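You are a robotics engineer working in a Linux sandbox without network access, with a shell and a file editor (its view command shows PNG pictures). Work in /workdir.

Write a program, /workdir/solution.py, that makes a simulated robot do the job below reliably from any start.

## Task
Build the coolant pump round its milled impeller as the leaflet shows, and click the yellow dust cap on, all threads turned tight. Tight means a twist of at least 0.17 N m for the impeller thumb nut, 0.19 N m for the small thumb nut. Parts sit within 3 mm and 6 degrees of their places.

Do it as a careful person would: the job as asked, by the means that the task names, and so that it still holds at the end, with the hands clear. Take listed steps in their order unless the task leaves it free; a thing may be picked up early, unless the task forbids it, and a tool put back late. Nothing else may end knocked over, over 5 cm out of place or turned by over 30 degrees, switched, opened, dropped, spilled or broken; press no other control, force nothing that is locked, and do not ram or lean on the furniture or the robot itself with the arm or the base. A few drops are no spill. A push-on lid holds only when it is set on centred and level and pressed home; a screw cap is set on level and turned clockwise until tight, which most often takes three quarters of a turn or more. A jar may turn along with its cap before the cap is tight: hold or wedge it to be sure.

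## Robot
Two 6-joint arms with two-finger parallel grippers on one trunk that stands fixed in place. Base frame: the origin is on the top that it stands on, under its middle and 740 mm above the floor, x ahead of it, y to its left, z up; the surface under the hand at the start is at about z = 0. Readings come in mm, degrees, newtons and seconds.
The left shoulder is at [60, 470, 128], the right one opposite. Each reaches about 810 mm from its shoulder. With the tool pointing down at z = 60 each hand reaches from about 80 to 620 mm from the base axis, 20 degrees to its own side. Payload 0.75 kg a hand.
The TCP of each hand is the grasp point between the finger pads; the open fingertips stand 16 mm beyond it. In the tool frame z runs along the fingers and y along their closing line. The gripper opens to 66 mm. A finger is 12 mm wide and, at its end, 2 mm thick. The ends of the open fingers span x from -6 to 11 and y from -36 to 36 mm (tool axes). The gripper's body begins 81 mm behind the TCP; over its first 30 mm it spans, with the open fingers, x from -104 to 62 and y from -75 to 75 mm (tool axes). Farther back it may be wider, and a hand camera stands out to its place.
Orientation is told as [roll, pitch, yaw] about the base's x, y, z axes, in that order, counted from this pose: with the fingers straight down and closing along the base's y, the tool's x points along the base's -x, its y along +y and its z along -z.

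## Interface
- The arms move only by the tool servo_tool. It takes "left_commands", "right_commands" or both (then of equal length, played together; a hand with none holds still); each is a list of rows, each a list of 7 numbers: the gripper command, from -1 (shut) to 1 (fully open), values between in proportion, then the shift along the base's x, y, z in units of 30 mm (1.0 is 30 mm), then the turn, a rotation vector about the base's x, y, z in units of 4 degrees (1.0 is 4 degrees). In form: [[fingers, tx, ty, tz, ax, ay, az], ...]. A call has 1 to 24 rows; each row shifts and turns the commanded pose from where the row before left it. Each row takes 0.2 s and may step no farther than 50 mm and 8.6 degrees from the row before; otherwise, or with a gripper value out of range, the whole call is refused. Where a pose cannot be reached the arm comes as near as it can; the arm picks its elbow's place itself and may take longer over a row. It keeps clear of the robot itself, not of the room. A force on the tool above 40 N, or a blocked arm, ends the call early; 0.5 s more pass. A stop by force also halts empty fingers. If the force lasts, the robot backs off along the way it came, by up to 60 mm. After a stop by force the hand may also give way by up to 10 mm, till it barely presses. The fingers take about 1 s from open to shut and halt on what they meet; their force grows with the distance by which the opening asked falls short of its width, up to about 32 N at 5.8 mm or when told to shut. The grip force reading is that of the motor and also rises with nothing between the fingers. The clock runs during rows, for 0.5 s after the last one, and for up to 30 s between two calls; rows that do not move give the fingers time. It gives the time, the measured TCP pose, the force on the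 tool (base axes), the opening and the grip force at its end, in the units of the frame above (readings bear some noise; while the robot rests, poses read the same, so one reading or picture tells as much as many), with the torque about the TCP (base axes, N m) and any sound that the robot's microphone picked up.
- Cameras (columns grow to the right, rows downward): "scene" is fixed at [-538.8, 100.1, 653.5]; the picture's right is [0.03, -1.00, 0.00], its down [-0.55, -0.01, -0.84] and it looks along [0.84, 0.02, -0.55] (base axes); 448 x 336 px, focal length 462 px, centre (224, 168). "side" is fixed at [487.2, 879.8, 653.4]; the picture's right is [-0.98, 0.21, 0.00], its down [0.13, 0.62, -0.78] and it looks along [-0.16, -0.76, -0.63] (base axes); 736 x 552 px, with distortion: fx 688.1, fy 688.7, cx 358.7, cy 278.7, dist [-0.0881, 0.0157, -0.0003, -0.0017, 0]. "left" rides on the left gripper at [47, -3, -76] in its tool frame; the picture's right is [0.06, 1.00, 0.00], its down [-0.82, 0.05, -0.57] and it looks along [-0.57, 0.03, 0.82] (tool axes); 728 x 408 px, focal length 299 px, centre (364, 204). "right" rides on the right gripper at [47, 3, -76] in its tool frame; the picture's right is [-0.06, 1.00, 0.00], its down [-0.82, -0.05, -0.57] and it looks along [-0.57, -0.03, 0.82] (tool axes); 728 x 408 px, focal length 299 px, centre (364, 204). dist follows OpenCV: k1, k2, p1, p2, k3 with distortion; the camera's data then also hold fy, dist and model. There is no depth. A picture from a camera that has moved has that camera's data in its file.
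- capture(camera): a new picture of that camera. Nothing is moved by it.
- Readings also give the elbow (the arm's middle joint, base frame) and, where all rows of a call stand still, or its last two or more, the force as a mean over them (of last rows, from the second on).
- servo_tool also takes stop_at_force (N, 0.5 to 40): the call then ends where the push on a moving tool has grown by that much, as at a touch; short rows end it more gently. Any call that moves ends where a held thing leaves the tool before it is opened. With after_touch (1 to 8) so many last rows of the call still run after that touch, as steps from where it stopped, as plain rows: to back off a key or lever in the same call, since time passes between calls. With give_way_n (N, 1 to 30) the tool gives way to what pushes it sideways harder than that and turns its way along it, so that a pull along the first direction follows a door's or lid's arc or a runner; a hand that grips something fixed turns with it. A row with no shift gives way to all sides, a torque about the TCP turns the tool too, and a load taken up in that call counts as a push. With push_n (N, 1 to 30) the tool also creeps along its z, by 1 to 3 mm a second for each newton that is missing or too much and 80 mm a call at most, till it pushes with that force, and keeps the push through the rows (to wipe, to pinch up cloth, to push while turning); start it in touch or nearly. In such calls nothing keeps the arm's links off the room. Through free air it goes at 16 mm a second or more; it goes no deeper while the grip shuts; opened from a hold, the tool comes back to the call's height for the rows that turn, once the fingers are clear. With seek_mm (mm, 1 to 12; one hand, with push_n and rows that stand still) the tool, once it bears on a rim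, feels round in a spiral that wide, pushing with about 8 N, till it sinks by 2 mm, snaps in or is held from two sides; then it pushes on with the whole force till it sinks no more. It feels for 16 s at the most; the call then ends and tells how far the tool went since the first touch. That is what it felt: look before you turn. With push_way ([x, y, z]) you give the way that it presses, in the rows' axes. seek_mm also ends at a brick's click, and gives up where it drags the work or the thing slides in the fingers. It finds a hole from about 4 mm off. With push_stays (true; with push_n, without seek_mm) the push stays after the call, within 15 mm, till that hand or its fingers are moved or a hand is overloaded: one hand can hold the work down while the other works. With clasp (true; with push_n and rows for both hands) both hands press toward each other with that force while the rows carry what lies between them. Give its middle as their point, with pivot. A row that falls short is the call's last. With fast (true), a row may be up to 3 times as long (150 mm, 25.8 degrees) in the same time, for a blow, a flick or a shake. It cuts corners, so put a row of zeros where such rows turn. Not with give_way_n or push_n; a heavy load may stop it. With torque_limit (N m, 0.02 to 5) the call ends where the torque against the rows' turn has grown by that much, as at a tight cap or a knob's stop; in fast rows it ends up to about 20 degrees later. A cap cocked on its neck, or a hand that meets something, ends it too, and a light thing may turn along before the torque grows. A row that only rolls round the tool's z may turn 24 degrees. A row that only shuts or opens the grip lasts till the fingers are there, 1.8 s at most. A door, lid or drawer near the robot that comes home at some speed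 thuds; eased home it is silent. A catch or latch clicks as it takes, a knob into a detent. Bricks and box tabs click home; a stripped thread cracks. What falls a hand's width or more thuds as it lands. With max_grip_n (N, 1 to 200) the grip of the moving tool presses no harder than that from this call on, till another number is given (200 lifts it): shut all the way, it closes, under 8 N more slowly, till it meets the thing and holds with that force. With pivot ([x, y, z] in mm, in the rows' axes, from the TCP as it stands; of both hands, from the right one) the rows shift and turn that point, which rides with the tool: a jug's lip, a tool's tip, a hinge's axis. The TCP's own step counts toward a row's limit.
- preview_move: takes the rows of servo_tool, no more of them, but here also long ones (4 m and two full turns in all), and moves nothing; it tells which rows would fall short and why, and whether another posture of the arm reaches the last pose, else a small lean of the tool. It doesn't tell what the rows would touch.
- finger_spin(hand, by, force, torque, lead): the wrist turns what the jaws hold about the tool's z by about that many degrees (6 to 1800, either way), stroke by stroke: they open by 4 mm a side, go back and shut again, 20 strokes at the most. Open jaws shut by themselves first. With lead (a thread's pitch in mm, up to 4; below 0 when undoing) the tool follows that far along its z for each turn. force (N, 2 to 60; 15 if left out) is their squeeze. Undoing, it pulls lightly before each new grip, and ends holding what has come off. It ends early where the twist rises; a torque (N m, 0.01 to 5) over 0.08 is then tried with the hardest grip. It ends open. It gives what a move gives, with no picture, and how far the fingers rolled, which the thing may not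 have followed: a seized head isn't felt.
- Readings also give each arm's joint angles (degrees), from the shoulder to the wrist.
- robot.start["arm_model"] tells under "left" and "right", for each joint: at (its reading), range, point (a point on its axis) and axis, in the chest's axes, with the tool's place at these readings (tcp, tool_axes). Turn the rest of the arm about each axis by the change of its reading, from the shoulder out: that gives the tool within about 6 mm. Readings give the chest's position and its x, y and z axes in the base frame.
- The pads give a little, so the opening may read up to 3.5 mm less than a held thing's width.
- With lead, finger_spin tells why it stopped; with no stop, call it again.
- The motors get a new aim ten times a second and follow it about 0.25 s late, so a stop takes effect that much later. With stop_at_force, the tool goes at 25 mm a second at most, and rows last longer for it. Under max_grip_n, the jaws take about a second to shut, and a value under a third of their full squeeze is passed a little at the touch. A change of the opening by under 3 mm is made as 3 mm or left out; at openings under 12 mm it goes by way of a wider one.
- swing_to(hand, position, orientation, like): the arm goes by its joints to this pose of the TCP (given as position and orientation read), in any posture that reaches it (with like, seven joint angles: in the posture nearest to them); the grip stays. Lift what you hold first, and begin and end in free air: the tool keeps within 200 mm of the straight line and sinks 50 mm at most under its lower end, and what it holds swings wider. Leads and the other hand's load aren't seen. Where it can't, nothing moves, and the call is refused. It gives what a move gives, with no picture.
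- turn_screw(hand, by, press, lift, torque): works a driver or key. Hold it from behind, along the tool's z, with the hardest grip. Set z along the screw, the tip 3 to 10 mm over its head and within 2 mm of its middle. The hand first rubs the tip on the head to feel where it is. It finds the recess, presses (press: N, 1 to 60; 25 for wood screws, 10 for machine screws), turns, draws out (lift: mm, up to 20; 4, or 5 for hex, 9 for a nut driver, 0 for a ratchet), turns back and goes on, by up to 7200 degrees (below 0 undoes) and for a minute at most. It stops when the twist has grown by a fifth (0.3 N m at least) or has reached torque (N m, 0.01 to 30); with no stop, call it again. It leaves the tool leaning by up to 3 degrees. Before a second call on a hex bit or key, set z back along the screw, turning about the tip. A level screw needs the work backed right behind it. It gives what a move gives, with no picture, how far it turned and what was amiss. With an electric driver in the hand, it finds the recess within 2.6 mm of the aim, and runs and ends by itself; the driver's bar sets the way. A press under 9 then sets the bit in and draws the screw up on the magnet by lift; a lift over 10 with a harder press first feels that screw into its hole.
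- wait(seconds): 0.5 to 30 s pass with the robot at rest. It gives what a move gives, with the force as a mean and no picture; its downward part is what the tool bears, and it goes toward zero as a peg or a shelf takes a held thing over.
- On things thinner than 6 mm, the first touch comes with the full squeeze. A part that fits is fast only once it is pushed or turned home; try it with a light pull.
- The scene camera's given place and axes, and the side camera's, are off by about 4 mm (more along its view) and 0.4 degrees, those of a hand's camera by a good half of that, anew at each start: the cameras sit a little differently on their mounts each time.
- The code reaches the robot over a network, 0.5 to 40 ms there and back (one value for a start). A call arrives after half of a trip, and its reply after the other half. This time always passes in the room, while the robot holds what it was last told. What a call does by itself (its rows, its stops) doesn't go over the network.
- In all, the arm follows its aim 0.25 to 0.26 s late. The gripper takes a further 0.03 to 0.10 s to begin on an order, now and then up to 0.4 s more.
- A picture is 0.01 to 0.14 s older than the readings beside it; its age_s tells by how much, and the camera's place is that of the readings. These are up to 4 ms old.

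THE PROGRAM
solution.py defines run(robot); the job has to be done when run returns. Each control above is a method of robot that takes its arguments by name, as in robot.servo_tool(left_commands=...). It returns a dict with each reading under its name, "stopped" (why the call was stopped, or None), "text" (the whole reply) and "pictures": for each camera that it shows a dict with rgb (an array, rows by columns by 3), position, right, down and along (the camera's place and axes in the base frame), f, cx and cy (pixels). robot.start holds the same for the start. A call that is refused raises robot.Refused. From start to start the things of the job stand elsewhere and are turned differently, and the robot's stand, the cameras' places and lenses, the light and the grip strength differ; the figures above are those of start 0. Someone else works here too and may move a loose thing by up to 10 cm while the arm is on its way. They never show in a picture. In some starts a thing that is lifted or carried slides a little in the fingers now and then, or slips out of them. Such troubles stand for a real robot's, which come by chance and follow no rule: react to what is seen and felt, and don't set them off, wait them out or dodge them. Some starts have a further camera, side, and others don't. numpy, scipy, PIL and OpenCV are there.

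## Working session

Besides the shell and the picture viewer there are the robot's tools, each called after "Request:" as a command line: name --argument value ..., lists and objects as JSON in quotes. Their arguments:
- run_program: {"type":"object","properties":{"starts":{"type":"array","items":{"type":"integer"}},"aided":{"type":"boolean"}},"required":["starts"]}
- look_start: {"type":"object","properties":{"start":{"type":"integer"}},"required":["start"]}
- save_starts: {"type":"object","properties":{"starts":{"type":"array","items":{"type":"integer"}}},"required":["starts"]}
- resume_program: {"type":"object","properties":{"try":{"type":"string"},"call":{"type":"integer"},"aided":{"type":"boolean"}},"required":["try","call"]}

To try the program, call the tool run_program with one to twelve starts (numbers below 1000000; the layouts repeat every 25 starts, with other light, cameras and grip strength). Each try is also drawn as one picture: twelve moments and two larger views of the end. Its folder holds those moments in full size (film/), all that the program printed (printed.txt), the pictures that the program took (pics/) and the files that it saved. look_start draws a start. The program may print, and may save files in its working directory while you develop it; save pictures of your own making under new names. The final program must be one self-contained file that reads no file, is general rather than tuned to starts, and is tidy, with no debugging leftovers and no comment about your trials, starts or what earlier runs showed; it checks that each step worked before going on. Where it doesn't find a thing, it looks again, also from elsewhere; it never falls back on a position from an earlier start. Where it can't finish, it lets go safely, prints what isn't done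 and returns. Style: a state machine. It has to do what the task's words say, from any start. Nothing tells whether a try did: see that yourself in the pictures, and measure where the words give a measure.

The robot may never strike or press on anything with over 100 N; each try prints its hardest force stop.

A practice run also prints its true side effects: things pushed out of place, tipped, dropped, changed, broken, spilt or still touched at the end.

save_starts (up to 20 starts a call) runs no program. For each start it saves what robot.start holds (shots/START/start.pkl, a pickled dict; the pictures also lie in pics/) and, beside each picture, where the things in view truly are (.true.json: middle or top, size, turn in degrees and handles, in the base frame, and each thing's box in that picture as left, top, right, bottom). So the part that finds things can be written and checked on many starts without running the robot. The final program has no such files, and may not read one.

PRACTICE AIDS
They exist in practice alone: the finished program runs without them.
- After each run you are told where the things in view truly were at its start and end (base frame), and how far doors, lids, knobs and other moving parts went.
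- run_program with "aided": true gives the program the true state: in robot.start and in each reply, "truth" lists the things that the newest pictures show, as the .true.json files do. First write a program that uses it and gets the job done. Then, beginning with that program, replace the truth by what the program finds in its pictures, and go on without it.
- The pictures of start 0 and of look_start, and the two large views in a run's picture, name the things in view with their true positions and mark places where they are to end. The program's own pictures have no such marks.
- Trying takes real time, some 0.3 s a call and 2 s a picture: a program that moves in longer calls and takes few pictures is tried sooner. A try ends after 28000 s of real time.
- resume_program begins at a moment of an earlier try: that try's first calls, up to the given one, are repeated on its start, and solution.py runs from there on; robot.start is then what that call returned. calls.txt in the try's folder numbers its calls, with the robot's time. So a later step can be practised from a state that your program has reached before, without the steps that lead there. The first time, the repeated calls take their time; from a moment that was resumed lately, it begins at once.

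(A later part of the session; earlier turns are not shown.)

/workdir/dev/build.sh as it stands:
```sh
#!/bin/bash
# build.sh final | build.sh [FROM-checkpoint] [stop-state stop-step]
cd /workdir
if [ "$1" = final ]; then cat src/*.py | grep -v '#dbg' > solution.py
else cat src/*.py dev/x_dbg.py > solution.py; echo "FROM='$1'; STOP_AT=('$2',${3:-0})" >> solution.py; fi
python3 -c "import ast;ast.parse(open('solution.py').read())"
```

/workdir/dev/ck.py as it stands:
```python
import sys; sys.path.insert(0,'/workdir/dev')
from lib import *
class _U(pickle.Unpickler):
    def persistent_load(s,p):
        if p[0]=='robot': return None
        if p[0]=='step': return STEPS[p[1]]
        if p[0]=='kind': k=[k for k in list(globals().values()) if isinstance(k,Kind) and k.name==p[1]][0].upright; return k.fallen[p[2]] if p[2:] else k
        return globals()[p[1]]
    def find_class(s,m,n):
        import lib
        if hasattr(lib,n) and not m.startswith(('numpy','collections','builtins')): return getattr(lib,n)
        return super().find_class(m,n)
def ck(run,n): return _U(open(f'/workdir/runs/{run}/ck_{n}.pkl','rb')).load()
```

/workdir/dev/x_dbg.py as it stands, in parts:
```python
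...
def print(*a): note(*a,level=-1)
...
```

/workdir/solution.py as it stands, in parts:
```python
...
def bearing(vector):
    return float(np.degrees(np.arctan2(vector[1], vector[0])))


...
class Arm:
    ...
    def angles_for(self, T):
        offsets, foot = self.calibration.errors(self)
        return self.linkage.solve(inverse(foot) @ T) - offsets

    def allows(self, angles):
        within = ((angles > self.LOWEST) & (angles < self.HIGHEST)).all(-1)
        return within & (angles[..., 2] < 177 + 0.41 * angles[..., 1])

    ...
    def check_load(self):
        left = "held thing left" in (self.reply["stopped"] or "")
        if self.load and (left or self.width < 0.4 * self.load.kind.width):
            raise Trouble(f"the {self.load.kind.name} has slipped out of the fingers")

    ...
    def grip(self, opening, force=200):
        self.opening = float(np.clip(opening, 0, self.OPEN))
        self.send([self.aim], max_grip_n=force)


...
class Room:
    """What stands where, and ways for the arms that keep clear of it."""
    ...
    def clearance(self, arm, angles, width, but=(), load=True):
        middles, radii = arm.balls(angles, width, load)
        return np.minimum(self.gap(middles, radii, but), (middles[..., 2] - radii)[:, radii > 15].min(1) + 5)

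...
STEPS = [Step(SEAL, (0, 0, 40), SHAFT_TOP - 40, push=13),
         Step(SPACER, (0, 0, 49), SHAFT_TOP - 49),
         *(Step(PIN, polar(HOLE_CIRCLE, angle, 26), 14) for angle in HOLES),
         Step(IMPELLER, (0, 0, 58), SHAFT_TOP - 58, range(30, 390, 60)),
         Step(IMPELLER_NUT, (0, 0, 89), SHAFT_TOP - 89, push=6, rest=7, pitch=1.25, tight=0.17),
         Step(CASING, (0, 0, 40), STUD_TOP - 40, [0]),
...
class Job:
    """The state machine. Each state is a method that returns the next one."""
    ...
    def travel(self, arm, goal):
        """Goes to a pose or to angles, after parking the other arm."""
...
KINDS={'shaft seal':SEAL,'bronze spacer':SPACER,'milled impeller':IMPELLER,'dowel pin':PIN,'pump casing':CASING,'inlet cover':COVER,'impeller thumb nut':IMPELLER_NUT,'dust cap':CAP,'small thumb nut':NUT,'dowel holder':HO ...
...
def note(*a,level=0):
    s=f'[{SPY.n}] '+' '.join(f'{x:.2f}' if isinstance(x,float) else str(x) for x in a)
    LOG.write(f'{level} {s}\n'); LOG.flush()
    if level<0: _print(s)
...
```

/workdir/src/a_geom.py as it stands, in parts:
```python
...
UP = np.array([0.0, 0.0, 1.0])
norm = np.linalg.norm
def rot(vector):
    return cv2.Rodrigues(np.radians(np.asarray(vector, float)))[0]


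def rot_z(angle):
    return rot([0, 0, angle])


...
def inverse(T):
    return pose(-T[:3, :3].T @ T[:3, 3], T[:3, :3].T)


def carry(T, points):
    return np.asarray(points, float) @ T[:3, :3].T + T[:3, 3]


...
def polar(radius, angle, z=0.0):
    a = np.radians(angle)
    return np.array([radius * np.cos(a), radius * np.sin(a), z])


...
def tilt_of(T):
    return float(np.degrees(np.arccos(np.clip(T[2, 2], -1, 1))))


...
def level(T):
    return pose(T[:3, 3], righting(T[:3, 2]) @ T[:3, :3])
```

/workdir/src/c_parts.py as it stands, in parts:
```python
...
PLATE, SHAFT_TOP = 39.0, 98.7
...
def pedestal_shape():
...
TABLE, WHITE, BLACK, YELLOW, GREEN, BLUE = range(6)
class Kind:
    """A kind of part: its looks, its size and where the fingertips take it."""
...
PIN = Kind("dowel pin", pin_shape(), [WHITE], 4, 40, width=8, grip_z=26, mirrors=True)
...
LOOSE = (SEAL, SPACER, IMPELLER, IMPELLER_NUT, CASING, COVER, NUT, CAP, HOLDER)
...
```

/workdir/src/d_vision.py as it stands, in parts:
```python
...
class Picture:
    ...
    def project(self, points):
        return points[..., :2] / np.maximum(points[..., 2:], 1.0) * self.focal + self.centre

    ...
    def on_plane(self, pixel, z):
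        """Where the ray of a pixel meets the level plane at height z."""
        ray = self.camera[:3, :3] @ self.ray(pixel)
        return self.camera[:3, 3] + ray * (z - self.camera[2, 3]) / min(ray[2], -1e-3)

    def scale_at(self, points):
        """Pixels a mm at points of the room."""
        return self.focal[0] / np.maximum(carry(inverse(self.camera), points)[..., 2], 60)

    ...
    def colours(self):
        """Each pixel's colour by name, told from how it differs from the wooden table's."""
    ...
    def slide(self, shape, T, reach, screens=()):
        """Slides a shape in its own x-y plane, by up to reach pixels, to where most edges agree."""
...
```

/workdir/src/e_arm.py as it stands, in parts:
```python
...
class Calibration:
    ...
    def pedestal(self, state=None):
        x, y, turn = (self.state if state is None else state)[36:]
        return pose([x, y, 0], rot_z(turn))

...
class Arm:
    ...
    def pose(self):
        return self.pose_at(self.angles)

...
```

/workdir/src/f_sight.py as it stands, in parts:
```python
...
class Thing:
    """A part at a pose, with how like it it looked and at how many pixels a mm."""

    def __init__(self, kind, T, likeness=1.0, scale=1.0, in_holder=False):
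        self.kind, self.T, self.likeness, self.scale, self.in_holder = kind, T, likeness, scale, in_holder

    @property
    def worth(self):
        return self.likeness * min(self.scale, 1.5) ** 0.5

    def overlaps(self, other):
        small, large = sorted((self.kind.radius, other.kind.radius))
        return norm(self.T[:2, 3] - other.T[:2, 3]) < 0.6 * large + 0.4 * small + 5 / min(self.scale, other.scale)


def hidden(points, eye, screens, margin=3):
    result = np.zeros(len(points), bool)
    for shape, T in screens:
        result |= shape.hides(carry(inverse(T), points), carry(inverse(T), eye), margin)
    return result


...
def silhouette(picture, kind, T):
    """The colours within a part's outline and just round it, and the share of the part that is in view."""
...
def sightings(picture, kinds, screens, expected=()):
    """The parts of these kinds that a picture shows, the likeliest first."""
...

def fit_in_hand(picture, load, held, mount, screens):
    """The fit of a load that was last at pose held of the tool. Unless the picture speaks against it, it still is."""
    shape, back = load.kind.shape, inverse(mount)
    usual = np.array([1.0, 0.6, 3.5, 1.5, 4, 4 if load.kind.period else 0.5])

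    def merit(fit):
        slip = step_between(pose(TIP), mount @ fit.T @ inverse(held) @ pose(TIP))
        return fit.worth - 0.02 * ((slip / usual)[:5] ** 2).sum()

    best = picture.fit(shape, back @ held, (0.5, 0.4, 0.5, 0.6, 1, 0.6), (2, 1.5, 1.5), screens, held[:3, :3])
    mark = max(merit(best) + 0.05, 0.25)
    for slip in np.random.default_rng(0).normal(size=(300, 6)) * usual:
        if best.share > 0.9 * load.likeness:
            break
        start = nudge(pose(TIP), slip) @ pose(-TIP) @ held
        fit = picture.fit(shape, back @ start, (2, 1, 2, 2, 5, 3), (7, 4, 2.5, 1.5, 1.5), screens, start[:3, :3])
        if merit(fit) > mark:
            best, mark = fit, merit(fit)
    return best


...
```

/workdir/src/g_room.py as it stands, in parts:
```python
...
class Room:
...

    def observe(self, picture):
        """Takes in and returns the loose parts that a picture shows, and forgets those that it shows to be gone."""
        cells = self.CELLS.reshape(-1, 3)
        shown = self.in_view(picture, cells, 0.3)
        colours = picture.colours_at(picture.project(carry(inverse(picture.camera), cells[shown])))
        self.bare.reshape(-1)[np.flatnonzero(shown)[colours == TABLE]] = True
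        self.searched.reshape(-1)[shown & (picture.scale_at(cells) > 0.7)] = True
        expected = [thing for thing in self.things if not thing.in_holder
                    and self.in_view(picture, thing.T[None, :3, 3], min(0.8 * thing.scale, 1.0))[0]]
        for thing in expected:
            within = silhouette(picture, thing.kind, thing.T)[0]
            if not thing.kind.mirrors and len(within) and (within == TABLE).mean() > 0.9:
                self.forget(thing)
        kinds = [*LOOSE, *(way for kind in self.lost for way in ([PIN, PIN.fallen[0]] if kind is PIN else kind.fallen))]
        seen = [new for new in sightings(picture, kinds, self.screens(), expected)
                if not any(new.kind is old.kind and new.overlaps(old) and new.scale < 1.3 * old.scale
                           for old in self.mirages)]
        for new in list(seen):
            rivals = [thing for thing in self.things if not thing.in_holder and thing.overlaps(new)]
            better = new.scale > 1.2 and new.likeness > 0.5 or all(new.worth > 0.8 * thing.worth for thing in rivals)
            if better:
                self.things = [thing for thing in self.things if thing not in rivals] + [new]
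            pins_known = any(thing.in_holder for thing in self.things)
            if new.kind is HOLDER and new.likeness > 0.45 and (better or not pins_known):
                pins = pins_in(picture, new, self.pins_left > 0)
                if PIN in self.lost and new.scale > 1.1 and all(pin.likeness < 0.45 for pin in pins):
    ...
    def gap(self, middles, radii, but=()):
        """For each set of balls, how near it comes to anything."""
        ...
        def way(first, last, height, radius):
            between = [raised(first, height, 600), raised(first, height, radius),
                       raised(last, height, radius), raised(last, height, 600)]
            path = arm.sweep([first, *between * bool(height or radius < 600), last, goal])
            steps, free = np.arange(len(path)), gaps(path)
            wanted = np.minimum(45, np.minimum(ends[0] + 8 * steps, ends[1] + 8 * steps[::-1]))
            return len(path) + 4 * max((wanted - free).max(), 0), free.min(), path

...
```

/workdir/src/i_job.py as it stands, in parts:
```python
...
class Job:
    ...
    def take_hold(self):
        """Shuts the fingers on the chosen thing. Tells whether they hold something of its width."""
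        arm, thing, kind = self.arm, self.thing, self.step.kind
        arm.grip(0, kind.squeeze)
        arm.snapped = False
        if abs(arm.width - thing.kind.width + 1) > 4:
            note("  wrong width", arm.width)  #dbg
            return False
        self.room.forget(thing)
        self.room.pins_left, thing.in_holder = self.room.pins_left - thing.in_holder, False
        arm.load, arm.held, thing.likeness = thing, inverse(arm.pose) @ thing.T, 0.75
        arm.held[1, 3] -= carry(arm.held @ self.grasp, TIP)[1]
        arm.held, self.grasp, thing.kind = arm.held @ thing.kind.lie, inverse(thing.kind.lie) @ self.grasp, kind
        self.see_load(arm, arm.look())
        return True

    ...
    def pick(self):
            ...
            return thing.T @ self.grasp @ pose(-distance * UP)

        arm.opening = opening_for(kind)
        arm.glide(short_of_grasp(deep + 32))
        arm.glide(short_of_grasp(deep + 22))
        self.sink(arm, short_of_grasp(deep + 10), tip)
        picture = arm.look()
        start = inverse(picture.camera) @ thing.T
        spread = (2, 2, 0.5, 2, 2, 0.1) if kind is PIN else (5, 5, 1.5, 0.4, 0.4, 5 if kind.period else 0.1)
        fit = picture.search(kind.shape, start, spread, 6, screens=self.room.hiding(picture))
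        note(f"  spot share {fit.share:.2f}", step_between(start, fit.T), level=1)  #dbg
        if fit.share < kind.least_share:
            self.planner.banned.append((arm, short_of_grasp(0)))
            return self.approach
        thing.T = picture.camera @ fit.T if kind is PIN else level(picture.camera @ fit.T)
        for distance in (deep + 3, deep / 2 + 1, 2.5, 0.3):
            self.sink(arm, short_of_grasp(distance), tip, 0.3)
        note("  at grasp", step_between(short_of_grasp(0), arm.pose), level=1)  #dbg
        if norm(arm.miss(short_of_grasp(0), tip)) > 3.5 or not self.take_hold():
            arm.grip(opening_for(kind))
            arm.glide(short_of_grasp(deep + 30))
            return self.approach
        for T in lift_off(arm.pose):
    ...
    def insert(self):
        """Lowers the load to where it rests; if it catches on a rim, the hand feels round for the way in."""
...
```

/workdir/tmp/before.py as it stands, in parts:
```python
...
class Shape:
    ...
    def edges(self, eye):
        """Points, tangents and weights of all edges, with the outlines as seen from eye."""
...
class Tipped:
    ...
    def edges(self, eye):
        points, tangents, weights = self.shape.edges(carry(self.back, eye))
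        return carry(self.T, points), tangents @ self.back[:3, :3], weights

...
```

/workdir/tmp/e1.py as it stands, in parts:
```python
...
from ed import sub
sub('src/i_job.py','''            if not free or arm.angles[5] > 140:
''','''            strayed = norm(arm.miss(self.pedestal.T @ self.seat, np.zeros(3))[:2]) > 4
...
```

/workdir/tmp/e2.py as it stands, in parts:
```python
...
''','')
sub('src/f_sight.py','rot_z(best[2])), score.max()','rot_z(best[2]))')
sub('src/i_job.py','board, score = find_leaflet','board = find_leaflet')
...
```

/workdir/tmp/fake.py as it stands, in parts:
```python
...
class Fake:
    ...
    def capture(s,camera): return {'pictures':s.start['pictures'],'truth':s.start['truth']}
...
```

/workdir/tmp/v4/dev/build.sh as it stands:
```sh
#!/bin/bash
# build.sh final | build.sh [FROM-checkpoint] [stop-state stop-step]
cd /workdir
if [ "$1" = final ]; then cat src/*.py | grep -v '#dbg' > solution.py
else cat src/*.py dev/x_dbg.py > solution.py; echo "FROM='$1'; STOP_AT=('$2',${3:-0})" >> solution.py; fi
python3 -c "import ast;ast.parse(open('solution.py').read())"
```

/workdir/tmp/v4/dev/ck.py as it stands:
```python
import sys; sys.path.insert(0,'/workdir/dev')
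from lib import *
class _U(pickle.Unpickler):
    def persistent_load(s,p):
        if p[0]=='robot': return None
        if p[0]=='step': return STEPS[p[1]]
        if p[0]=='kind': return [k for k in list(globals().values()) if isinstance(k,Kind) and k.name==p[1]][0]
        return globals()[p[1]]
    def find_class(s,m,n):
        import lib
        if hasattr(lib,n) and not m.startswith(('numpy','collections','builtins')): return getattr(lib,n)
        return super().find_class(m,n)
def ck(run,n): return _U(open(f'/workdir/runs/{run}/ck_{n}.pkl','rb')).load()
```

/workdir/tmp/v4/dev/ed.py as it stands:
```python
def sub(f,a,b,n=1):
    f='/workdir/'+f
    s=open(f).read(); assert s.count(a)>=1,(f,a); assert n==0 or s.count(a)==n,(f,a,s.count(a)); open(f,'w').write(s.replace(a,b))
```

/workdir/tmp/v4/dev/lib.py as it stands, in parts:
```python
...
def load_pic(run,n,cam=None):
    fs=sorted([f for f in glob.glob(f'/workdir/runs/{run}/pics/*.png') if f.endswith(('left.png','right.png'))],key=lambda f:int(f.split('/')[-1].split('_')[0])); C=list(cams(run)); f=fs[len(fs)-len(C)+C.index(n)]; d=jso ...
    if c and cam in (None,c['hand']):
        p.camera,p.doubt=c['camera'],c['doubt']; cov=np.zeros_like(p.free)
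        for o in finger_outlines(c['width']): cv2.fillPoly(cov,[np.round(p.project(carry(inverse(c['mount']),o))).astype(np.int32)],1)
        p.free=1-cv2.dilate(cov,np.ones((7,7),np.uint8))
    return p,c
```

```bash
cd /workdir; cat > tmp/askew.py <<'E'
import sys; sys.path.insert(0,'/workdir/dev')
from ck import *
def sight_askew(picture, kind, starts, reach, pedestal):
    back, scale = inverse(picture.camera), picture.scale_at(starts[0][:3, 3])
    slid = sorted((picture.slide(kind.shape, back @ T, 2 + reach * scale) for T in starts), key=lambda start: -start[0])
    spread, screens = (20, 20, 10, 8, 8, 10 if kind.period else 0.1), [(pedestal.kind.shape, back @ pedestal.T)]
    fit = max((picture.fit(kind.shape, T, spread, (6, 4, 2.5, 2.5, 1.5, 1.5), screens) for _, T in slid[:15]),
              key=lambda f: f.worth)
    T = picture.camera @ fit.T
    within = silhouette(picture, kind, T)[0]
    sunk = sinking(kind, T[None], pedestal)[0]
    t=Thing(kind, T, fit.share * np.isin(within, kind.colours).sum() ** 0.5 / max(len(within),1)**.5, scale); t.sunk=sunk; t.fit=fit
    return t

def sinking(kind, poses, pedestal):
    """How deep a part would reach into the table or the pedestal at each of some poses."""
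    points = kind.shape.points @ poses[:, :3, :3].transpose(0,2,1) + poses[:, None, :3, 3]
    return -np.minimum(points[..., 2], pedestal.kind.shape.gap(carry(inverse(pedestal.T), points))).min(1)

def strays(picture, kind, pedestal):
    eye = picture.camera[:3, 3]
    mask = (picture.colours == kind.colours[0]).astype(np.uint8) & picture.free
    if kind.colours[0] == WHITE:
        outline = picture.project(carry(inverse(picture.camera) @ pedestal.T, pedestal.kind.shape.points))
        cv2.fillConvexPoly(mask, cv2.convexHull(np.round(outline).astype(np.int32)), 0)
    count, _, stats, middles = cv2.connectedComponentsWithStats(cv2.morphologyEx(mask, cv2.MORPH_OPEN, np.ones((3,3))))
    for middle, area in zip(middles[1:], stats[1:, 4]):
        place = picture.on_plane(middle, PLATE)
        size = area / (picture.scale_at(place) * kind.radius) ** 2
        if not (0.3 < size < 7 and norm(place[:2] - pedestal.T[:2, 3]) < 120 + kind.radius): continue
        line = np.array([picture.on_plane(middle, z) for z in range(4, 140, 4)])
        line = line[~hidden(line, eye, [(pedestal.kind.shape, pedestal.T)], 0)]
        starts = []
        for lean in [np.zeros(3)] + [polar(tilt, way) for tilt in (13, 26) for way in range(0, 360, 45)]:
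            for turn in range(0, kind.period or 1, 12):
                axes = rot(lean) @ rot_z(turn)
                poses = np.array([pose(spot - axes[:, 2] * kind.height / 2, axes) for spot in line])
                if len(poses): starts.append(poses[(sinking(kind, poses, pedestal) < 4).argmax()])
        if starts: yield size, sight_askew(picture, kind, starts, 0.5 * kind.radius, pedestal)
if __name__=='__main__':
  NAMES={k.name:k for k in LOOSE}
  for r in sorted(glob.glob('runs/052*'))[int(sys.argv[1])::2]:
    for name,goal,ns,tr in pickle.load(open(r+'/drops.pkl','rb')):
        if not tr or tr[0]['tilt']>40 or (tr[0]['tilt']==0 and tr[0]['foot_top_z'][0]<3): continue
        kind=NAMES[name]; c=np.array(tr[0]['centre'])
        print(r[5:],name,tr[0]['tilt'],tr[0]['foot_top_z'])
        for n,ok,P,cam in ns:
            p,_=load_pic(r[5:],n); p.camera=cam
            ped=Thing(Kind("pedestal", pedestal_shape(), [GREEN, WHITE, BLUE], 100, PLATE, 360), P); t0=time.time()
            res=list(strays(p,kind,ped))
            uv=p.project(carry(inverse(p.camera),c))
            print('   ',n,uv.round(),f'{time.time()-t0:.1f}s',[f'size {s:.1f} like {t.likeness:.2f} n {t.fit.count:.0f} sunk {t.sunk:.0f} tilt {tilt_of(t.T):.0f} off {(carry(t.T,UP*kind.height/2)-c).round()} sc {t.scale:.2f}' for s,t in res],flush=True)
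E
(timeout 500 python3 tmp/askew.py 0 > tmp/as0.txt 2>&1 &); timeout 500 python3 tmp/askew.py 1 > tmp/as1.txt 2>&1; sleep 20; cat tmp/as0.txt tmp/as1.txt | cut -c1-330
```

```text
052_start45001 casing 20 [-8.0, 87.0]
    60 [412. 258.] 2.2s ['size 1.7 like 0.79 n 193 sunk 1 tilt 20 off [-2. -0. -1.] sc 0.87']
    63 [269. 237.] 2.1s ['size 1.2 like 0.82 n 113 sunk 2 tilt 20 off [-1. -1. -2.] sc 0.89']
    67 [522. 144.] 2.4s ['size 1.1 like 0.34 n 97 sunk 1 tilt 18 off [-2.  1. -0.] sc 1.13']
    70 [467. 191.] 2.1s ['size 1.2 like 0.84 n 114 sunk 1 tilt 20 off [-1. -2. -2.] sc 0.83']
052_start45001 bronze spacer 0 [12.0, 21.0]
    133 [448. 129.] 0.3s ['size 2.8 like 0.88 n 46 sunk 1 tilt 2 off [ 3. -0. -8.] sc 1.12', 'size 0.7 like 0.52 n 23 sunk 3 tilt 12 off [ -98. -204.  -14.] sc 0.89']
    136 [399. 203.] 0.0s []
    140 [383.  48.] 0.3s ['size 1.8 like 0.94 n 54 sunk 2 tilt 8 off [ 0. -1. -7.] sc 1.30', 'size 2.9 like 0.50 n 61 sunk -30 tilt 3 off [ -91. -175.   18.] sc 0.82']
    143 [423.  66.] 0.3s ['size 3.1 like 0.94 n 52 sunk 1 tilt 3 off [ 1. -1. -7.] sc 1.07', 'size 3.4 like 0.49 n 61 sunk -25 tilt 5 off [ -97. -181.   13.] sc 0.75']
052_start45001 dust cap 0 [40.0, 53.0]
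    168 [317. 210.] 0.3s ['size 0.7 like 0.31 n 22 sunk 4 tilt 28 off [ 52. 113. -36.] sc 1.11', 'size 3.7 like 0.92 n 51 sunk -1 tilt 0 off [ 0.  1. -0.] sc 1.08']
    171 [273. 132.] 0.1s ['size 2.7 like 0.83 n 39 sunk -1 tilt 1 off [ 0.  1. -0.] sc 1.32']
    175 [402. 215.] 0.4s ['size 0.4 like 0.10 n 45 sunk 3 tilt 37 off [ 66. 115. -31.] sc 1.30', 'size 3.6 like 0.91 n 51 sunk -1 tilt 1 off [ 1.  0. -0.] sc 1.08', 'size 0.8 like 0.26 n 51 sunk 9 tilt 28 off [-38. -72. -41.] sc 0.82']
    178 [358. 196.] 0.4s ['size 0.8 like 0.14 n 47 sunk 6 tilt 37 off [ 56. 130. -36.] sc 1.07', 'size 3.7 like 0.89 n 51 sunk 1 tilt 2 off [ 1. -1. -2.] sc 0.94', 'size 0.9 like 0.24 n 52 sunk 11 tilt 14 off [-37. -86. -47.] sc 0.75']
052_start45012 casing 24 [-5.0, 94.0]
    60 [485. 114.] 2.4s ['size 1.7 like 0.87 n 146 sunk 2 tilt 24 off [ 0.  3. -2.] sc 1.19']
    63 [423. 234.] 2.3s ['size 1.4 like 0.81 n 146 sunk 2 tilt 24 off [ 0.  3. -2.] sc 0.89']
    67 [360.   4.] 2.3s ['size 0.9 like 0.82 n 78 sunk 2 tilt 24 off [ 1.  2. -2.] sc 1.31']
    70 [436.  33.] 2.3s ['size 1.3 like 0.85 n 112 sunk 1 tilt 24 off [ 1.  2. -2.] sc 1.10']
052_start45012 inlet cover 15 [-1.0, 63.0]
    101 [240. 230.] 0.7s ['size 0.5 like 0.81 n 62 sunk -0 tilt 15 off [ 3. 13. -3.] sc 0.92']
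    104 [175.  35.] 0.7s ['size 1.0 like 0.88 n 94 sunk 0 tilt 15 off [ 3. 12. -3.] sc 1.30']
    108 [394. 264.] 0.7s ['size 1.1 like 0.84 n 138 sunk 0 tilt 15 off [ 3. 12. -3.] sc 0.84']
    111 [321. 236.] 0.7s ['size 1.3 like 0.84 n 141 sunk 1 tilt 15 off [ 3. 11. -4.] sc 0.77']
052_start45012 impeller thumb nut 0 [40.0, 61.0]
    144 [255. 118.] 0.7s ['size 0.5 like 0.10 n 50 sunk -7 tilt 18 off [65. 83.  8.] sc 1.43', 'size 0.3 like 0.07 n 44 sunk 2 tilt 29 off [102. 105. -37.] sc 1.27', 'size 3.1 like 0.73 n 36 sunk 0 tilt 0 off [-2. -1. -2.] sc 1.36', 'size 0.7 like 0.26 n 27 sunk 4 tilt 32 off [ 59. -90. -40.] sc 0.95', 'size 0.8 like 0.38 n 28 s
    147 [374.  51.] 0.7s ['size 3.3 like 0.76 n 46 sunk 2 tilt 1 off [-1. -0. -3.] sc 1.50', 'size 3.2 like 0.29 n 50 sunk 12 tilt 28 off [  27. -127.  -48.] sc 1.26', 'size 4.4 like 0.42 n 51 sunk 9 tilt 28 off [ -7.  92. -46.] sc 1.25', 'size 0.4 like 0.24 n 16 sunk 3 tilt 18 off [153.  39. -41.] sc 0.91', 'size 0.7 like 0.28 
    151 [294. 212.] 0.5s ['size 1.2 like 0.18 n 27 sunk 0 tilt 12 off [127.  94. -39.] sc 1.32', 'size 2.3 like 0.23 n 36 sunk -2 tilt 9 off [155.  64. -36.] sc 1.34', 'size 4.1 like 0.44 n 52 sunk -26 tilt 9 off [ 13.  96. -13.] sc 1.12', 'size 3.4 like 0.68 n 35 sunk 7 tilt 2 off [-7. -3. -9.] sc 0.92']
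    154 [276. 151.] 0.7s ['size 5.8 like 0.15 n 50 sunk 3 tilt 14 off [143.  82. -41.] sc 1.11', 'size 4.6 like 0.44 n 51 sunk 8 tilt 18 off [ -1.  97. -46.] sc 1.12', 'size 2.7 like 0.70 n 30 sunk 1 tilt 2 off [-2. -0. -2.] sc 1.04', 'size 0.9 like 0.26 n 22 sunk 3 tilt 25 off [ 61. -88. -40.] sc 0.80', 'size 1.2 like 0.38 n 52
052_start45016 bronze spacer 0 [40.0, 49.0]
    173 [422. 173.] 0.1s ['size 2.9 like 0.90 n 47 sunk 2 tilt 2 off [-1.  4. -3.] sc 1.19']
    176 [364. 214.] 0.1s ['size 3.1 like 0.90 n 46 sunk 5 tilt 2 off [ 2.  5. -6.] sc 1.07']
    180 [400. 101.] 0.0s []
    183 [415. 118.] 0.0s []
052_start45003 casing 23 [-1.0, 81.0]
    111 [496. 142.] 2.4s ['size 1.4 like 0.30 n 128 sunk -2 tilt 26 off [-7. -1. 13.] sc 1.16']
    114 [406. 247.] 2.2s ['size 1.5 like 0.67 n 186 sunk 2 tilt 23 off [ 3.  2. -2.] sc 0.88']
    118 [396.  -8.] 2.2s ['size 0.6 like 0.74 n 63 sunk 1 tilt 22 off [ 3.  2. -2.] sc 1.33']
    121 [458.  48.] 2.2s ['size 1.5 like 0.47 n 130 sunk 1 tilt 23 off [ 3.  2. -2.] sc 1.10']
052_start45003 shaft seal 0 [40.0, 49.0]
    147 [335. 209.] 0.1s ['size 2.7 like 0.80 n 52 sunk -1 tilt 0 off [ 1.  1. -1.] sc 1.09']
    150 [289. 157.] 0.1s ['size 3.2 like 0.82 n 48 sunk -0 tilt 1 off [ 1. -0. -1.] sc 1.23']
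    154 [401. 191.] 0.1s ['size 2.6 like 0.00 n 0 sunk 4 tilt 15 off [ -4. -12. -23.] sc 1.13']
    157 [371. 183.] 0.3s ['size 2.8 like 0.19 n 64 sunk -5 tilt 24 off [ 76. 128. -30.] sc 1.13', 'size 0.6 like 0.12 n 66 sunk 8 tilt 24 off [ 93. 102. -44.] sc 1.06', 'size 2.5 like 0.00 n 0 sunk 2 tilt 12 off [  2. -13. -25.] sc 0.96']
052_start45003 dust cap 0 [40.0, 53.0]
    188 [337. 104.] 0.3s ['size 3.7 like 0.89 n 42 sunk 7 tilt 22 off [ 1. -0. -1.] sc 1.37', 'size 1.3 like 0.47 n 28 sunk 11 tilt 33 off [151. -43. -42.] sc 0.94']
    191 [405. 132.] 0.4s ['size 3.7 like 0.82 n 43 sunk 1 tilt 4 off [ 0.  0. -1.] sc 1.30', 'size 0.6 like 0.21 n 34 sunk 4 tilt 28 off [135. -67. -36.] sc 0.87', 'size 1.3 like 0.62 n 52 sunk 29 tilt 33 off [177.   7. -59.] sc 0.85']
    195 [297. 152.] 0.4s ['size 1.5 like 0.30 n 26 sunk 4 tilt 26 off [112. -25. -36.] sc 1.25', 'size 0.7 like 0.14 n 51 sunk 8 tilt 30 off [162. -54. -39.] sc 1.22', 'size 3.5 like 0.90 n 40 sunk 0 tilt 1 off [ 1.  1. -1.] sc 1.25']
    198 [317. 105.] 0.4s ['size 3.5 like 0.91 n 43 sunk 6 tilt 22 off [ 2.  0. -0.] sc 1.14', 'size 1.3 like 0.30 n 41 sunk -1 tilt 18 off [128. -28. -28.] sc 0.99', 'size 0.6 like 0.33 n 30 sunk 9 tilt 27 off [145. -67. -41.] sc 0.92']
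052_start45009 bronze spacer 0 [40.0, 49.0]
    151 [389. 200.] 0.2s ['size 2.7 like 0.85 n 45 sunk 5 tilt 2 off [-5.  6. -6.] sc 1.10']
    154 [319. 199.] 0.2s ['size 3.0 like 0.42 n 60 sunk -0 tilt 26 off [-97. 147. -37.] sc 1.12', 'size 2.7 like 0.85 n 46 sunk 4 tilt 3 off [-4.  9. -6.] sc 1.11']
    158 [425. 149.] 0.1s ['size 1.4 like 0.87 n 46 sunk 5 tilt 2 off [-8.  6. -6.] sc 1.24']
    161 [408. 158.] 0.1s ['size 2.1 like 0.83 n 46 sunk 4 tilt 2 off [-6.  6. -6.] sc 1.01']
052_start45014 inlet cover 27 [-1.0, 81.0]
    60 [276.  23.] 1.4s ['size 0.5 like 0.20 n 64 sunk -5 tilt 28 off [-92. -25.   7.] sc 1.31', 'size 0.9 like 0.68 n 62 sunk 4 tilt 19 off [-0.  9. -5.] sc 1.33']
    63 [465.  45.] 0.8s ['size 0.9 like 0.63 n 107 sunk 1 tilt 27 off [-1.  9. -6.] sc 1.29']
    67 [235. 176.] 0.7s ['size 0.4 like 0.12 n 84 sunk 14 tilt 31 off [-141.  -59.  -12.] sc 0.86']
    70 [246.  82.] 0.8s ['size 1.3 like 0.53 n 140 sunk 4 tilt 28 off [ 0.  9. -7.] sc 1.06']
052_start45014 casing 6 [-1.0, 54.0]
    95 [528. 131.] 2.5s ['size 1.4 like 0.86 n 129 sunk 1 tilt 6 off [ 2. -0. -1.] sc 1.17']
    98 [417. 258.] 2.2s ['size 1.7 like 0.89 n 194 sunk 1 tilt 6 off [ 1. -0. -1.] sc 0.87']
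    102 [419. -69.] 0.0s []
    105 [494.  16.] 2.2s ['size 1.0 like 0.86 n 106 sunk 1 tilt 6 off [ 2. -1. -1.] sc 1.11']
052_start45014 small thumb nut 0 [40.0, 56.0]
    177 [400. 162.] 0.1s ['size 3.4 like 0.84 n 58 sunk -8 tilt 1 off [2. 0. 2.] sc 1.22']
    180 [376. 196.] 0.2s ['size 3.4 like 0.83 n 48 sunk -7 tilt 1 off [ 2. -2.  1.] sc 1.12']
    184 [374. 118.] 0.2s ['size 1.0 like 0.86 n 55 sunk 2 tilt 20 off [ 1. -5. -5.] sc 1.34']
    187 [392. 112.] 0.1s ['size 3.1 like 0.86 n 60 sunk -6 tilt 2 off [ 3. -1.  0.] sc 1.09']
052_start45020 casing 26 [-3.0, 89.0]
    60 [480. 161.] 2.4s ['size 1.1 like 0.82 n 93 sunk 1 tilt 26 off [ 3. -1. -0.] sc 1.04']
    63 [383. 247.] 2.3s ['size 1.7 like 0.82 n 193 sunk 1 tilt 27 off [ 3. -2. -1.] sc 0.87']
    67 [426.  21.] 2.3s ['size 1.3 like 0.91 n 121 sunk 1 tilt 26 off [ 3. -2. -0.] sc 1.26']
    70 [464.  78.] 2.3s ['size 2.0 like 0.89 n 180 sunk 1 tilt 26 off [ 3. -1. -0.] sc 1.03']
052_start45020 inlet cover 25 [-13.0, 84.0]
    95 [287. -22.] 0.7s ['size 0.7 like 0.87 n 49 sunk 1 tilt 25 off [-4. -8.  4.] sc 1.29']
    98 [492.  41.] 0.7s ['size 0.9 like 0.86 n 98 sunk -0 tilt 26 off [-4. -8.  5.] sc 1.26']
    102 [212. 155.] 0.0s []
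    105 [236.  53.] 0.7s ['size 1.4 like 0.86 n 139 sunk 1 tilt 26 off [-4. -7.  4.] sc 1.04']
052_start45020 shaft seal 0 [40.0, 49.0]
    182 [316. 199.] 0.3s ['size 0.3 like 0.19 n 25 sunk 3 tilt 13 off [-65.  77. -39.] sc 1.23', 'size 3.0 like 0.87 n 62 sunk -1 tilt 1 off [ 1.  1. -0.] sc 1.08', 'size 0.6 like 0.37 n 48 sunk 11 tilt 41 off [ 96. -57. -44.] sc 0.83']
    185 [282. 135.] 0.3s ['size 0.5 like 0.21 n 60 sunk -24 tilt 25 off [-102.  133.  -11.] sc 1.32', 'size 0.4 like 0.13 n 47 sunk 1 tilt 15 off [-59. 100. -35.] sc 1.22', 'size 2.9 like 0.35 n 50 sunk 4 tilt 22 off [-2.  3. -2.] sc 1.26']
    189 [391. 206.] 0.4s ['size 2.7 like 0.13 n 52 sunk -3 tilt 22 off [109. 103. -33.] sc 1.33', 'size 1.5 like 0.15 n 24 sunk 3 tilt 13 off [ 41. 115. -40.] sc 1.25', 'size 0.6 like 0.06 n 14 sunk 2 tilt 27 off [-66.  95. -38.] sc 1.04', 'size 2.8 like 0.86 n 48 sunk -0 tilt 1 off [ 2.  0. -1.] sc 1.06']
    192 [354. 184.] 0.7s ['size 1.3 like 0.22 n 23 sunk 3 tilt 16 off [ 45. 108. -40.] sc 1.06', 'size 2.4 like 0.14 n 64 sunk 9 tilt 11 off [101. 118. -47.] sc 1.03', 'size 0.5 like 0.24 n 62 sunk -15 tilt 25 off [-113.  120.  -21.] sc 1.04', 'size 1.0 like 0.12 n 43 sunk 2 tilt 22 off [-70.  83. -32.] sc 1.00', 'size 2.7 like 
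```

```bash
cd /workdir; tar czf bak/v16.tgz src dev; python3 - <<'E'
import sys; sys.path.insert(0,'dev')
from ed import sub
sub('src/f_sight.py','''    """A part at a pose, with how like it it looked and at how many pixels a mm."""

    def __init__(self, kind, T, likeness=1.0, scale=1.0, in_holder=False):
        self.kind, self.T, self.likeness, self.scale, self.in_holder = kind, T, likeness, scale, in_holder
''','''    """A part at a pose, with how like it it looked and at how many pixels a mm."""

    def __init__(self, kind, T, likeness=1.0, scale=1.0, in_holder=False, perched=False):
        self.kind, self.T, self.likeness, self.scale, self.in_holder = kind, T, likeness, scale, in_holder
        self.perched = perched      # whether it has dropped on the pedestal, or leans against it
''')
sub('src/f_sight.py','''def fit_in_hand(''','''def sight_perched(picture, kind, starts, reach, pedestal):
    """The best fit of a part that is not flat on the table, within reach mm of one of some poses."""
    back, scale = inverse(picture.camera), picture.scale_at(starts[0][:3, 3])
    slid = sorted((picture.slide(kind.shape, back @ T, 2 + reach * scale) for T in starts), key=lambda start: -start[0])
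    tilt, screens = 8 if kind.radius > 25 else 0.5, [(pedestal.kind.shape, back @ pedestal.T)]
    fit = max((picture.fit(kind.shape, T, (20, 20, 10, tilt, tilt, 10 if kind.period else 0.1),
                           (6, 4, 2.5, 2.5, 1.5, 1.5), screens) for _, T in slid[:15]), key=lambda f: f.worth)
    T = picture.camera @ fit.T
    within = silhouette(picture, kind, T)[0]
    loose = pedestal.kind.shape.gap(carry(inverse(pedestal.T) @ T, [UP * kind.height / 2]))[0] > 0
    coloured = np.isin(within, kind.colours).mean() ** 0.5 if len(within) and fit.count > 25 else 0.0
    return Thing(kind, T, fit.share * coloured * loose, scale, perched=tilt_of(T) > 3.5 or T[2, 3] > 8)


def perches(picture, kind, pedestal):
    """For each patch of a part's colour by the pedestal, poses in which the part could rest there."""
    shape, eye = pedestal.kind.shape, picture.camera[:3, 3]
    leans = [np.zeros(3)] + [polar(tilt, way) for tilt in (13, 26) for way in range(0, 360, 45)] * (kind.radius > 25)
    ways = [rot(lean) @ rot_z(turn) for lean in leans for turn in range(0, kind.period or 1, 12)]
    mask = (picture.colours == kind.colours[0]).astype(np.uint8) & picture.free
    if kind.colours[0] == WHITE:
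        outline = picture.project(carry(inverse(picture.camera) @ pedestal.T, shape.points))
        cv2.fillConvexPoly(mask, cv2.convexHull(np.round(outline).astype(np.int32)), 0)
    _, _, stats, middles = cv2.connectedComponentsWithStats(cv2.morphologyEx(mask, cv2.MORPH_OPEN, np.ones((3, 3))))

    def lowest(line, axes):
        feet = line - axes[:, 2] * kind.height / 2
        points = feet[:, None] + kind.shape.edges(np.zeros(3))[0] @ axes.T
        gaps = np.minimum(points[..., 2], shape.gap(carry(inverse(pedestal.T), points))).min(1)
        return pose(feet[(gaps > -4).argmax()], axes)

    for middle, area in zip(middles[1:], stats[1:, 4]):
        line = np.array([picture.on_plane(middle, z) for z in range(4, 140, 4)])
        line = line[~hidden(line, eye, [(shape, pedestal.T)], 0)]
        if (len(line) and 0.3 < area / (picture.scale_at(line[0]) * kind.radius) ** 2 < 7
                and norm(line[:, :2] - pedestal.T[:2, 3], axis=1).min() < 95 + kind.radius):
            yield [lowest(line, axes) for axes in ways]


def fit_in_hand(''')
sub('src/g_room.py','''        seen = [new for new in sightings(picture, kinds, self.screens(), expected)
                if not any(new.kind is old.kind and new.overlaps(old) and new.scale < 1.3 * old.scale
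                           for old in self.mirages)]
''','''        seen = sightings(picture, kinds, self.screens(), [thing for thing in expected if not thing.perched])
        seen += self.perched(picture, [thing for thing in expected if thing.perched])
        seen = [new for new in seen if not any(new.kind is old.kind and new.overlaps(old)
                                               and new.scale < 1.3 * old.scale for old in self.mirages)]
''')
sub('src/g_room.py','''    def observe(self, picture):''','''    def perched(self, picture, expected):
        """The dropped parts that a picture shows on the pedestal or against it, the likeliest last."""
        if self.pedestal.T is None:
            return []
        found = [sight_perched(picture, thing.kind, [thing.T], 12, self.pedestal) for thing in expected]
        found += [sight_perched(picture, way, starts, way.radius / 2, self.pedestal)
                  for kind in self.lost for way in (kind, *kind.fallen) if not way.mirrors
                  for starts in perches(picture, way, self.pedestal)]
        return sorted((thing for thing in found if thing.perched and thing.likeness > 0.6), key=lambda t: t.likeness)

    def observe(self, picture):''')
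sub('src/i_job.py','''        spread = (2, 2, 0.5, 2, 2, 0.1) if kind is PIN else (5, 5, 1.5, 0.4, 0.4, 5 if kind.period else 0.1)
''','''        doubt = (5, 1, 1) if thing.perched else (1.5, 0.4, 0.4)
        spread = (2, 2, 0.5, 2, 2, 0.1) if kind is PIN else (5, 5, *doubt, 5 if kind.period else 0.1)
''')
sub('src/i_job.py','''picture.camera @ fit.T if kind is PIN else level(picture.camera @ fit.T)''','''picture.camera @ fit.T if kind is PIN or thing.perched else level(picture.camera @ fit.T)''')
sub('src/i_job.py','''        self.room.pins_left, thing.in_holder = self.room.pins_left - thing.in_holder, False
''','''        self.room.pins_left -= thing.in_holder
        thing.in_holder = thing.perched = False
''')
E
cat dev/lib_dbg.py; cat tmp/x_slip.py; sed -n 175,293p src/h_plan.py
```

```text
def note(*a,level=0): pass
def note_sightings(*a): pass
def wrap(angle, period=360.0): return (angle + period / 2) % period - period / 2

_send=Arm.send; _travel=Job.travel; DROP=dict(at=None,done=set(),rng=None)
def _t(job,arm,goal):
    if DROP['rng'] is None:
        DROP['rng']=np.random.default_rng(int(sum(SPY.start['left_joint angles'])*100)%100000); DROP['steps']=set(DROP['rng'].choice(12,NDROP,replace=False).tolist()); note('DROP plan',DROP['steps'])
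    i=len(STEPS)-len(job.steps)
    if arm.load and i in DROP['steps']:
        DROP['steps'].discard(i); DROP['at']=(arm,int(DROP['rng'].integers(1,12)))
    try: return _travel(job,arm,goal)
    finally: DROP['at']=None
def _s(arm,aims,*a,**k):
    if DROP['at'] and DROP['at'][0] is arm and len(aims)>1:
        n=min(DROP['at'][1],len(aims)-1); DROP['at']=None; aims=list(aims)[:n+2]
        rows=arm.rows([arm.aim,*aims])
        for r in rows[n-1:]: r[0]=min((arm.width+12)/33-1,1)
        arm.take_readings(arm.robot.servo_tool(**{arm.hand+'_commands':rows})); arm.aim=aims[-1]
        kind=arm.load.kind; load,arm.load=arm.load,None; note('DROP',kind.name,'row',n,arm.pose[:3,3])
        arm.grip(0); arm.load=load; arm.robot.wait(seconds=1)
        arm.robot.capture(camera='side'); arm.robot.capture(camera='scene')
        note('FELL',[(t['centre'],t['tilt']) for t in SPY.truth or [] if KINDS.get(t['name']) is kind])
        arm.check_load(); return False
    return _send(arm,aims,*a,**k)
Job.travel=_t; Arm.send=_s; NDROP=4
        return self.seat_costs(arm, step, inverse(kind.lie) @ grips).min(1) + NEVER * (leans > steepest)

    def plan(self, thing, step, present=None):
        """The arm and the grasp for a thing, and whether they bring it to its seat or only to a better place."""
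        kind, choices, best = thing.kind, [], (NEVER / 2, None)
        grips, leans = grasps(kind)
        but = [other for other in self.room.things if other is thing or thing.in_holder and other.kind is HOLDER]
        for arm in self.arms:
            poses = thing.T @ grips
            fetch = self.fetch_costs(arm, kind, poses, 38, but) + (leans / 8) ** 2
            if arm is present:
                fetch += np.minimum(norm(poses[:, :3, :3] - arm.pose[:3, :3], axis=(1, 2)) * 8, 2.5) - 4
            for cost, direct in ((fetch + self.onward_costs(arm, step, kind), True),
                                 (fetch + (60 if kind is PIN else 30), False)):
                choices.append((cost.min(), arm, grips[cost.argmin()], direct))
        for cost, arm, grip, direct in sorted(choices, key=cost_of):
            if cost < best[0] and not direct:
                cost += np.clip(self.resting_place(arm, step, inverse(grip) @ kind.lie)[0] - 25, 0, DEAD_END)
            best = min(best, (cost, (arm, grip, direct)), key=cost_of)
        return best[1]

    def resting_cells(self, kind, arms):
        """Places on the table with room for a part, apart from each other, and best within reach of these arms."""
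        room, chosen = self.room, []
        cells = room.CELLS[room.bare]
        ring = [polar(0.75 * kind.radius, angle, 5) for angle in range(0, 360, 45)]
        cost = crowding(room.free_round(cells[:, None] + ring)) + norm(cells - room.pedestal.T[:3, 3], axis=1) / 100
        for arm in arms:
            distance = norm(cells[:, :2] - arm.linkage.shoulder[:2], axis=1)
            cost += np.interp(distance, (150, 230, 500, 580, 720, 1000), (50, 0, 0, 12, 50, 80))
        while len(chosen) < 16 and cost.min(initial=NEVER) < NEVER / 2:
            chosen.append(cells[cost.argmin()])
            cost[norm(cells - chosen[-1], axis=1) < 15 + 2 * len(chosen)] = NEVER
        return chosen

    def resting_place(self, arm, step, held):
        """The cost and the pose of a free place for a load, at best one from where a hand can take it to its seat."""
        kind, best, lifts = step.kind, (NEVER / 2, None), np.outer((0, 20, 60), UP)
        grips, leans = grasps(kind)
        onward, builder = min(((self.onward_costs(other, step, kind) + (leans / 8) ** 2, other) for other in self.arms),
                              key=lambda choice: choice[0].min())
        onward -= onward.min()
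        grips, onward = grips[onward < 100], onward[onward < 100]
        for cell in self.resting_cells(kind, (arm, builder)):
            upright = np.array([pose(cell, rot_z(turn)) for turn in range(0, 360, 15)])
            later = crowding(self.room.free_round(np.array([carry(T, kind.shape.points[::3]) for T in upright])))
            later += norm(cell - self.room.pedestal.T[:3, 3]) / 100
            if later.min() < best[0]:
                fetch = self.fetch_costs(builder, kind, (upright[:, None] @ grips).reshape(-1, 4, 4), 42)
                later += np.minimum((fetch.reshape(len(upright), -1) + onward).min(1), DEAD_END)
            for way, cost in ways_down(kind, held):
                if later.min() + cost < best[0]:
                    total = later + cost + self.costs(arm, upright @ way @ inverse(held), lifts, kind.width + 16, 38)
                    best = min(best, (total.min(), upright[total.argmin()] @ way), key=cost_of)
        return best

    def in_the_clear(self, arm, poses, least=40):
        """The angles of those poses that an arm can take with room to spare."""
        angles = arm.angles_for(np.array(poses))
        angles = angles[arm.allows(angles) & (angles[:, 2] > 38)]
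        return angles[self.room.clearance(arm, angles, arm.OPEN) > least] if len(angles) else angles

    def hover(self, arm, thing, T):
        """Angles from which the camera sees all of a thing that is to be gripped at pose T."""
        kind = thing.kind
        wide, back = (45 if kind.upright is PIN else kind.radius), kind.deep + 45
        poses = [T @ pose([side * wide, 0, -back - far * wide])
                 for side, far in ((0.5, 0.8), (0, 0.8), (0.5, 0), (0, 0))]
        return [*self.in_the_clear(arm, poses, 15), arm.angles_for(poses[-1])][0]

    def round_shoulder(self, arm, radius, angle, height, twist=0):
        """An upright tool pose; the angle counts from straight ahead toward the other arm."""
        angle *= -np.sign(arm.linkage.shoulder[1])
        return pose(arm.linkage.shoulder * [1, 1, 0] + polar(radius, angle, height), rot_z(angle + twist) @ DOWN)

    def parking(self, arm, twist=0):
        poses = [self.round_shoulder(arm, radius, angle, 250, twist)
                 for radius in (210, 170) for angle in (45, 65, 85, 105)]
        return [*self.in_the_clear(arm, poses), arm.angles_for(poses[-1])][0]

    def pedestal_views(self, arm):
        """Angles from which an arm's camera sees the pedestal, from different sides."""
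        middle = self.room.pedestal.T[:3, 3]
        way = bearing(middle - arm.linkage.shoulder)
        middle = middle - polar(max(norm((middle - arm.linkage.shoulder)[:2]) - 510, 0), way)
        views = (0, 185), (70, 185), (-70, 185), (-35, 230), (35, 230), (0, 260)
        return self.in_the_clear(arm, [pose(middle - polar(60, way + turn) + UP * height, rot_z(way + turn) @ DOWN)
                                       for turn, height in views], 25)

    def seat_views(self, kind, T):
        """Arms and their angles for looking at a part at pose T on the pedestal, the best view first."""
        views = []
        for arm in self.arms:
            picture = copy.copy(arm.view)
            for angles in self.pedestal_views(arm):
                picture.camera = arm.pose_at(angles) @ arm.mount
                edges = picture.visible_edges(kind.shape, inverse(picture.camera) @ T, self.room.hiding(picture))[4]
                views.append((-edges.sum() * picture.scale_at(T[:3, 3]), arm, angles))
        return [view[1:] for view in sorted(views, key=cost_of)]

    def lookout(self, hints):
        """The arm and the angles from which most is seen of what has not been searched, above all near the hints."""
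        cells = self.room.CELLS[::2, ::2][~self.room.searched[::2, ::2]]
        cells = cells[self.room.gap(cells[:, None] + UP, np.zeros(1)) > 5]
        interest = sum(weight * np.exp(-(norm(cells[:, :2] - place[:2], axis=1) / spread) ** 2)
                       for place, spread, weight in hints)
        best = (0.5, None, None)
        for arm in self.arms:
            picture = copy.copy(arm.view)
            poses = [self.round_shoulder(arm, radius, angle, 230, twist) for radius in (220, 340, 460)
                     for angle in range(-25, 140, 20) for twist in range(-150, 151, 60)]
            for angles in self.in_the_clear(arm, poses):
                picture.camera = arm.pose_at(angles) @ arm.mount
                effort = 1 + np.abs(angles - arm.angles).max() / 400
                gain = interest[self.room.in_view(picture, cells, 0.75)].sum() / effort
                best = max(best, (gain, arm, angles), key=lambda choice: choice[0])
        return best[1:]
```

```bash
cd /workdir; cat > tmp/x_perch.py <<'E'

_align=Job.align; DROP=dict(rng=None)
def align(job):
    if DROP['rng'] is None:
        rng=DROP['rng']=np.random.default_rng(int(sum(SPY.start['left_joint angles'])*100)%100000)
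        DROP['steps']={int(rng.choice([0,1,5])),int(rng.choice([6,7])),int(rng.choice([8,9,10,11]))}; note('DROP plan',DROP['steps'])
    i=len(STEPS)-len(job.steps); rng=DROP['rng']; arm=job.arm
    if i in DROP['steps']:
        DROP['steps'].discard(i); ped=job.pedestal.T[:3,3]; P=arm.pose@arm.held
        for t in range(60):
            goal=ped+(polar(rng.uniform(100,125),rng.uniform(0,360),rng.uniform(85,105)) if i in (6,7) else polar(rng.uniform(45,62),rng.uniform(0,360),125))
            turn=bearing(goal-arm.linkage.shoulder)-bearing(P[:3,3]-arm.linkage.shoulder)
            T=pose(goal,rot_z(turn)@P[:3,:3])@inverse(arm.held); a=arm.angles_for(T)
            if arm.allows(a) and a[2]>45 and job.room.clearance(arm,a[None],arm.width)[0]>3: break
        else: return _align(job)
        job.travel(arm,T); kind=arm.load.kind; load,arm.load=arm.load,None
        arm.grip(min(arm.width+14,66)); job.robot.wait(seconds=1.5); arm.grip(0); arm.load=load
        job.robot.capture(camera='scene')
        note('FELL',kind.name,[(carry(inverse(job.pedestal.T),t['centre']).round(),t['tilt']) for t in SPY.truth or [] if KINDS.get(t['name']) is kind],level=-1)
        arm.check_load()
    return _align(job)
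Job.align=align
E
dev/build.sh; cat tmp/x_perch.py >> solution.py; cat > tmp/t1.py <<'E'
import sys; sys.path.insert(0,'/workdir/dev')
from ck import *
NAMES={k.name:k for k in LOOSE}
class A:
    class linkage: shoulder=np.array([60,470,128.])
for r in sorted(glob.glob('runs/052*'))[::2]:
    for name,goal,ns,tr in pickle.load(open(r+'/drops.pkl','rb')):
        if not tr: continue
        kind=NAMES[name]; c=np.array(tr[0]['centre'])
        print(r[5:],name,tr[0]['tilt'],tr[0]['foot_top_z'])
        for n,ok,P,cam in ns[:3]:
            p,_=load_pic(r[5:],n); p.camera=cam
            room=Room([A]); room.pedestal.T=P; room.lost[kind]=P[:3,3]; t0=time.time()
            res=room.perched(p,[])
            print('   ',n,f'{time.time()-t0:.1f}s',[f'lie {tilt_of(t.kind.lie):.0f} like {t.likeness:.2f} tilt {tilt_of(t.T):.0f} off {(carry(t.T,UP*t.kind.height/2)-c).round()}' for t in res],flush=True)
E
timeout 400 python3 tmp/t1.py
```

```text
052_start45001 casing 20 [-8.0, 87.0]
    60 2.2s ['lie 0 like 0.79 tilt 20 off [-2. -0. -1.]']
    63 2.3s ['lie 0 like 0.82 tilt 20 off [-1. -1. -2.]']
    67 2.4s []
052_start45001 impeller 124 [-18.0, 53.0]
    98 0.3s []
    101 0.3s []
    105 0.7s ['lie 0 like 0.65 tilt 30 off [ -19. -403.  -30.]', 'lie 0 like 0.67 tilt 31 off [ -61. -168.   42.]']
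052_start45001 bronze spacer 0 [12.0, 21.0]
Traceback (most recent call last):
  File "/workdir/tmp/t1.py", line 14, in <module>
    res=room.perched(p,[])
  File "/workdir/src/g_room.py", line 72, in perched
    for starts in perches(picture, way, self.pedestal)]
                  ~~~~~~~^^^^^^^^^^^^^^^^^^^^^^^^^^^^^
  File "/workdir/src/f_sight.py", line 159, in perches
    leans = [np.zeros(3)] + [polar(tilt, way) for tilt in (13, 26) for way in range(0, 360, 45)] * (kind.radius > 25)
                            ~~~~~~~~~~~~~~~~~~~~~~~~~~~~~~~~~~~~~~~~~~~~~~~~~~~~~~~~~~~~~~~~~~~~~^~~~~~~~~~~~~~~~~~~~
TypeError: can't multiply sequence by non-int of type 'numpy.bool'
```

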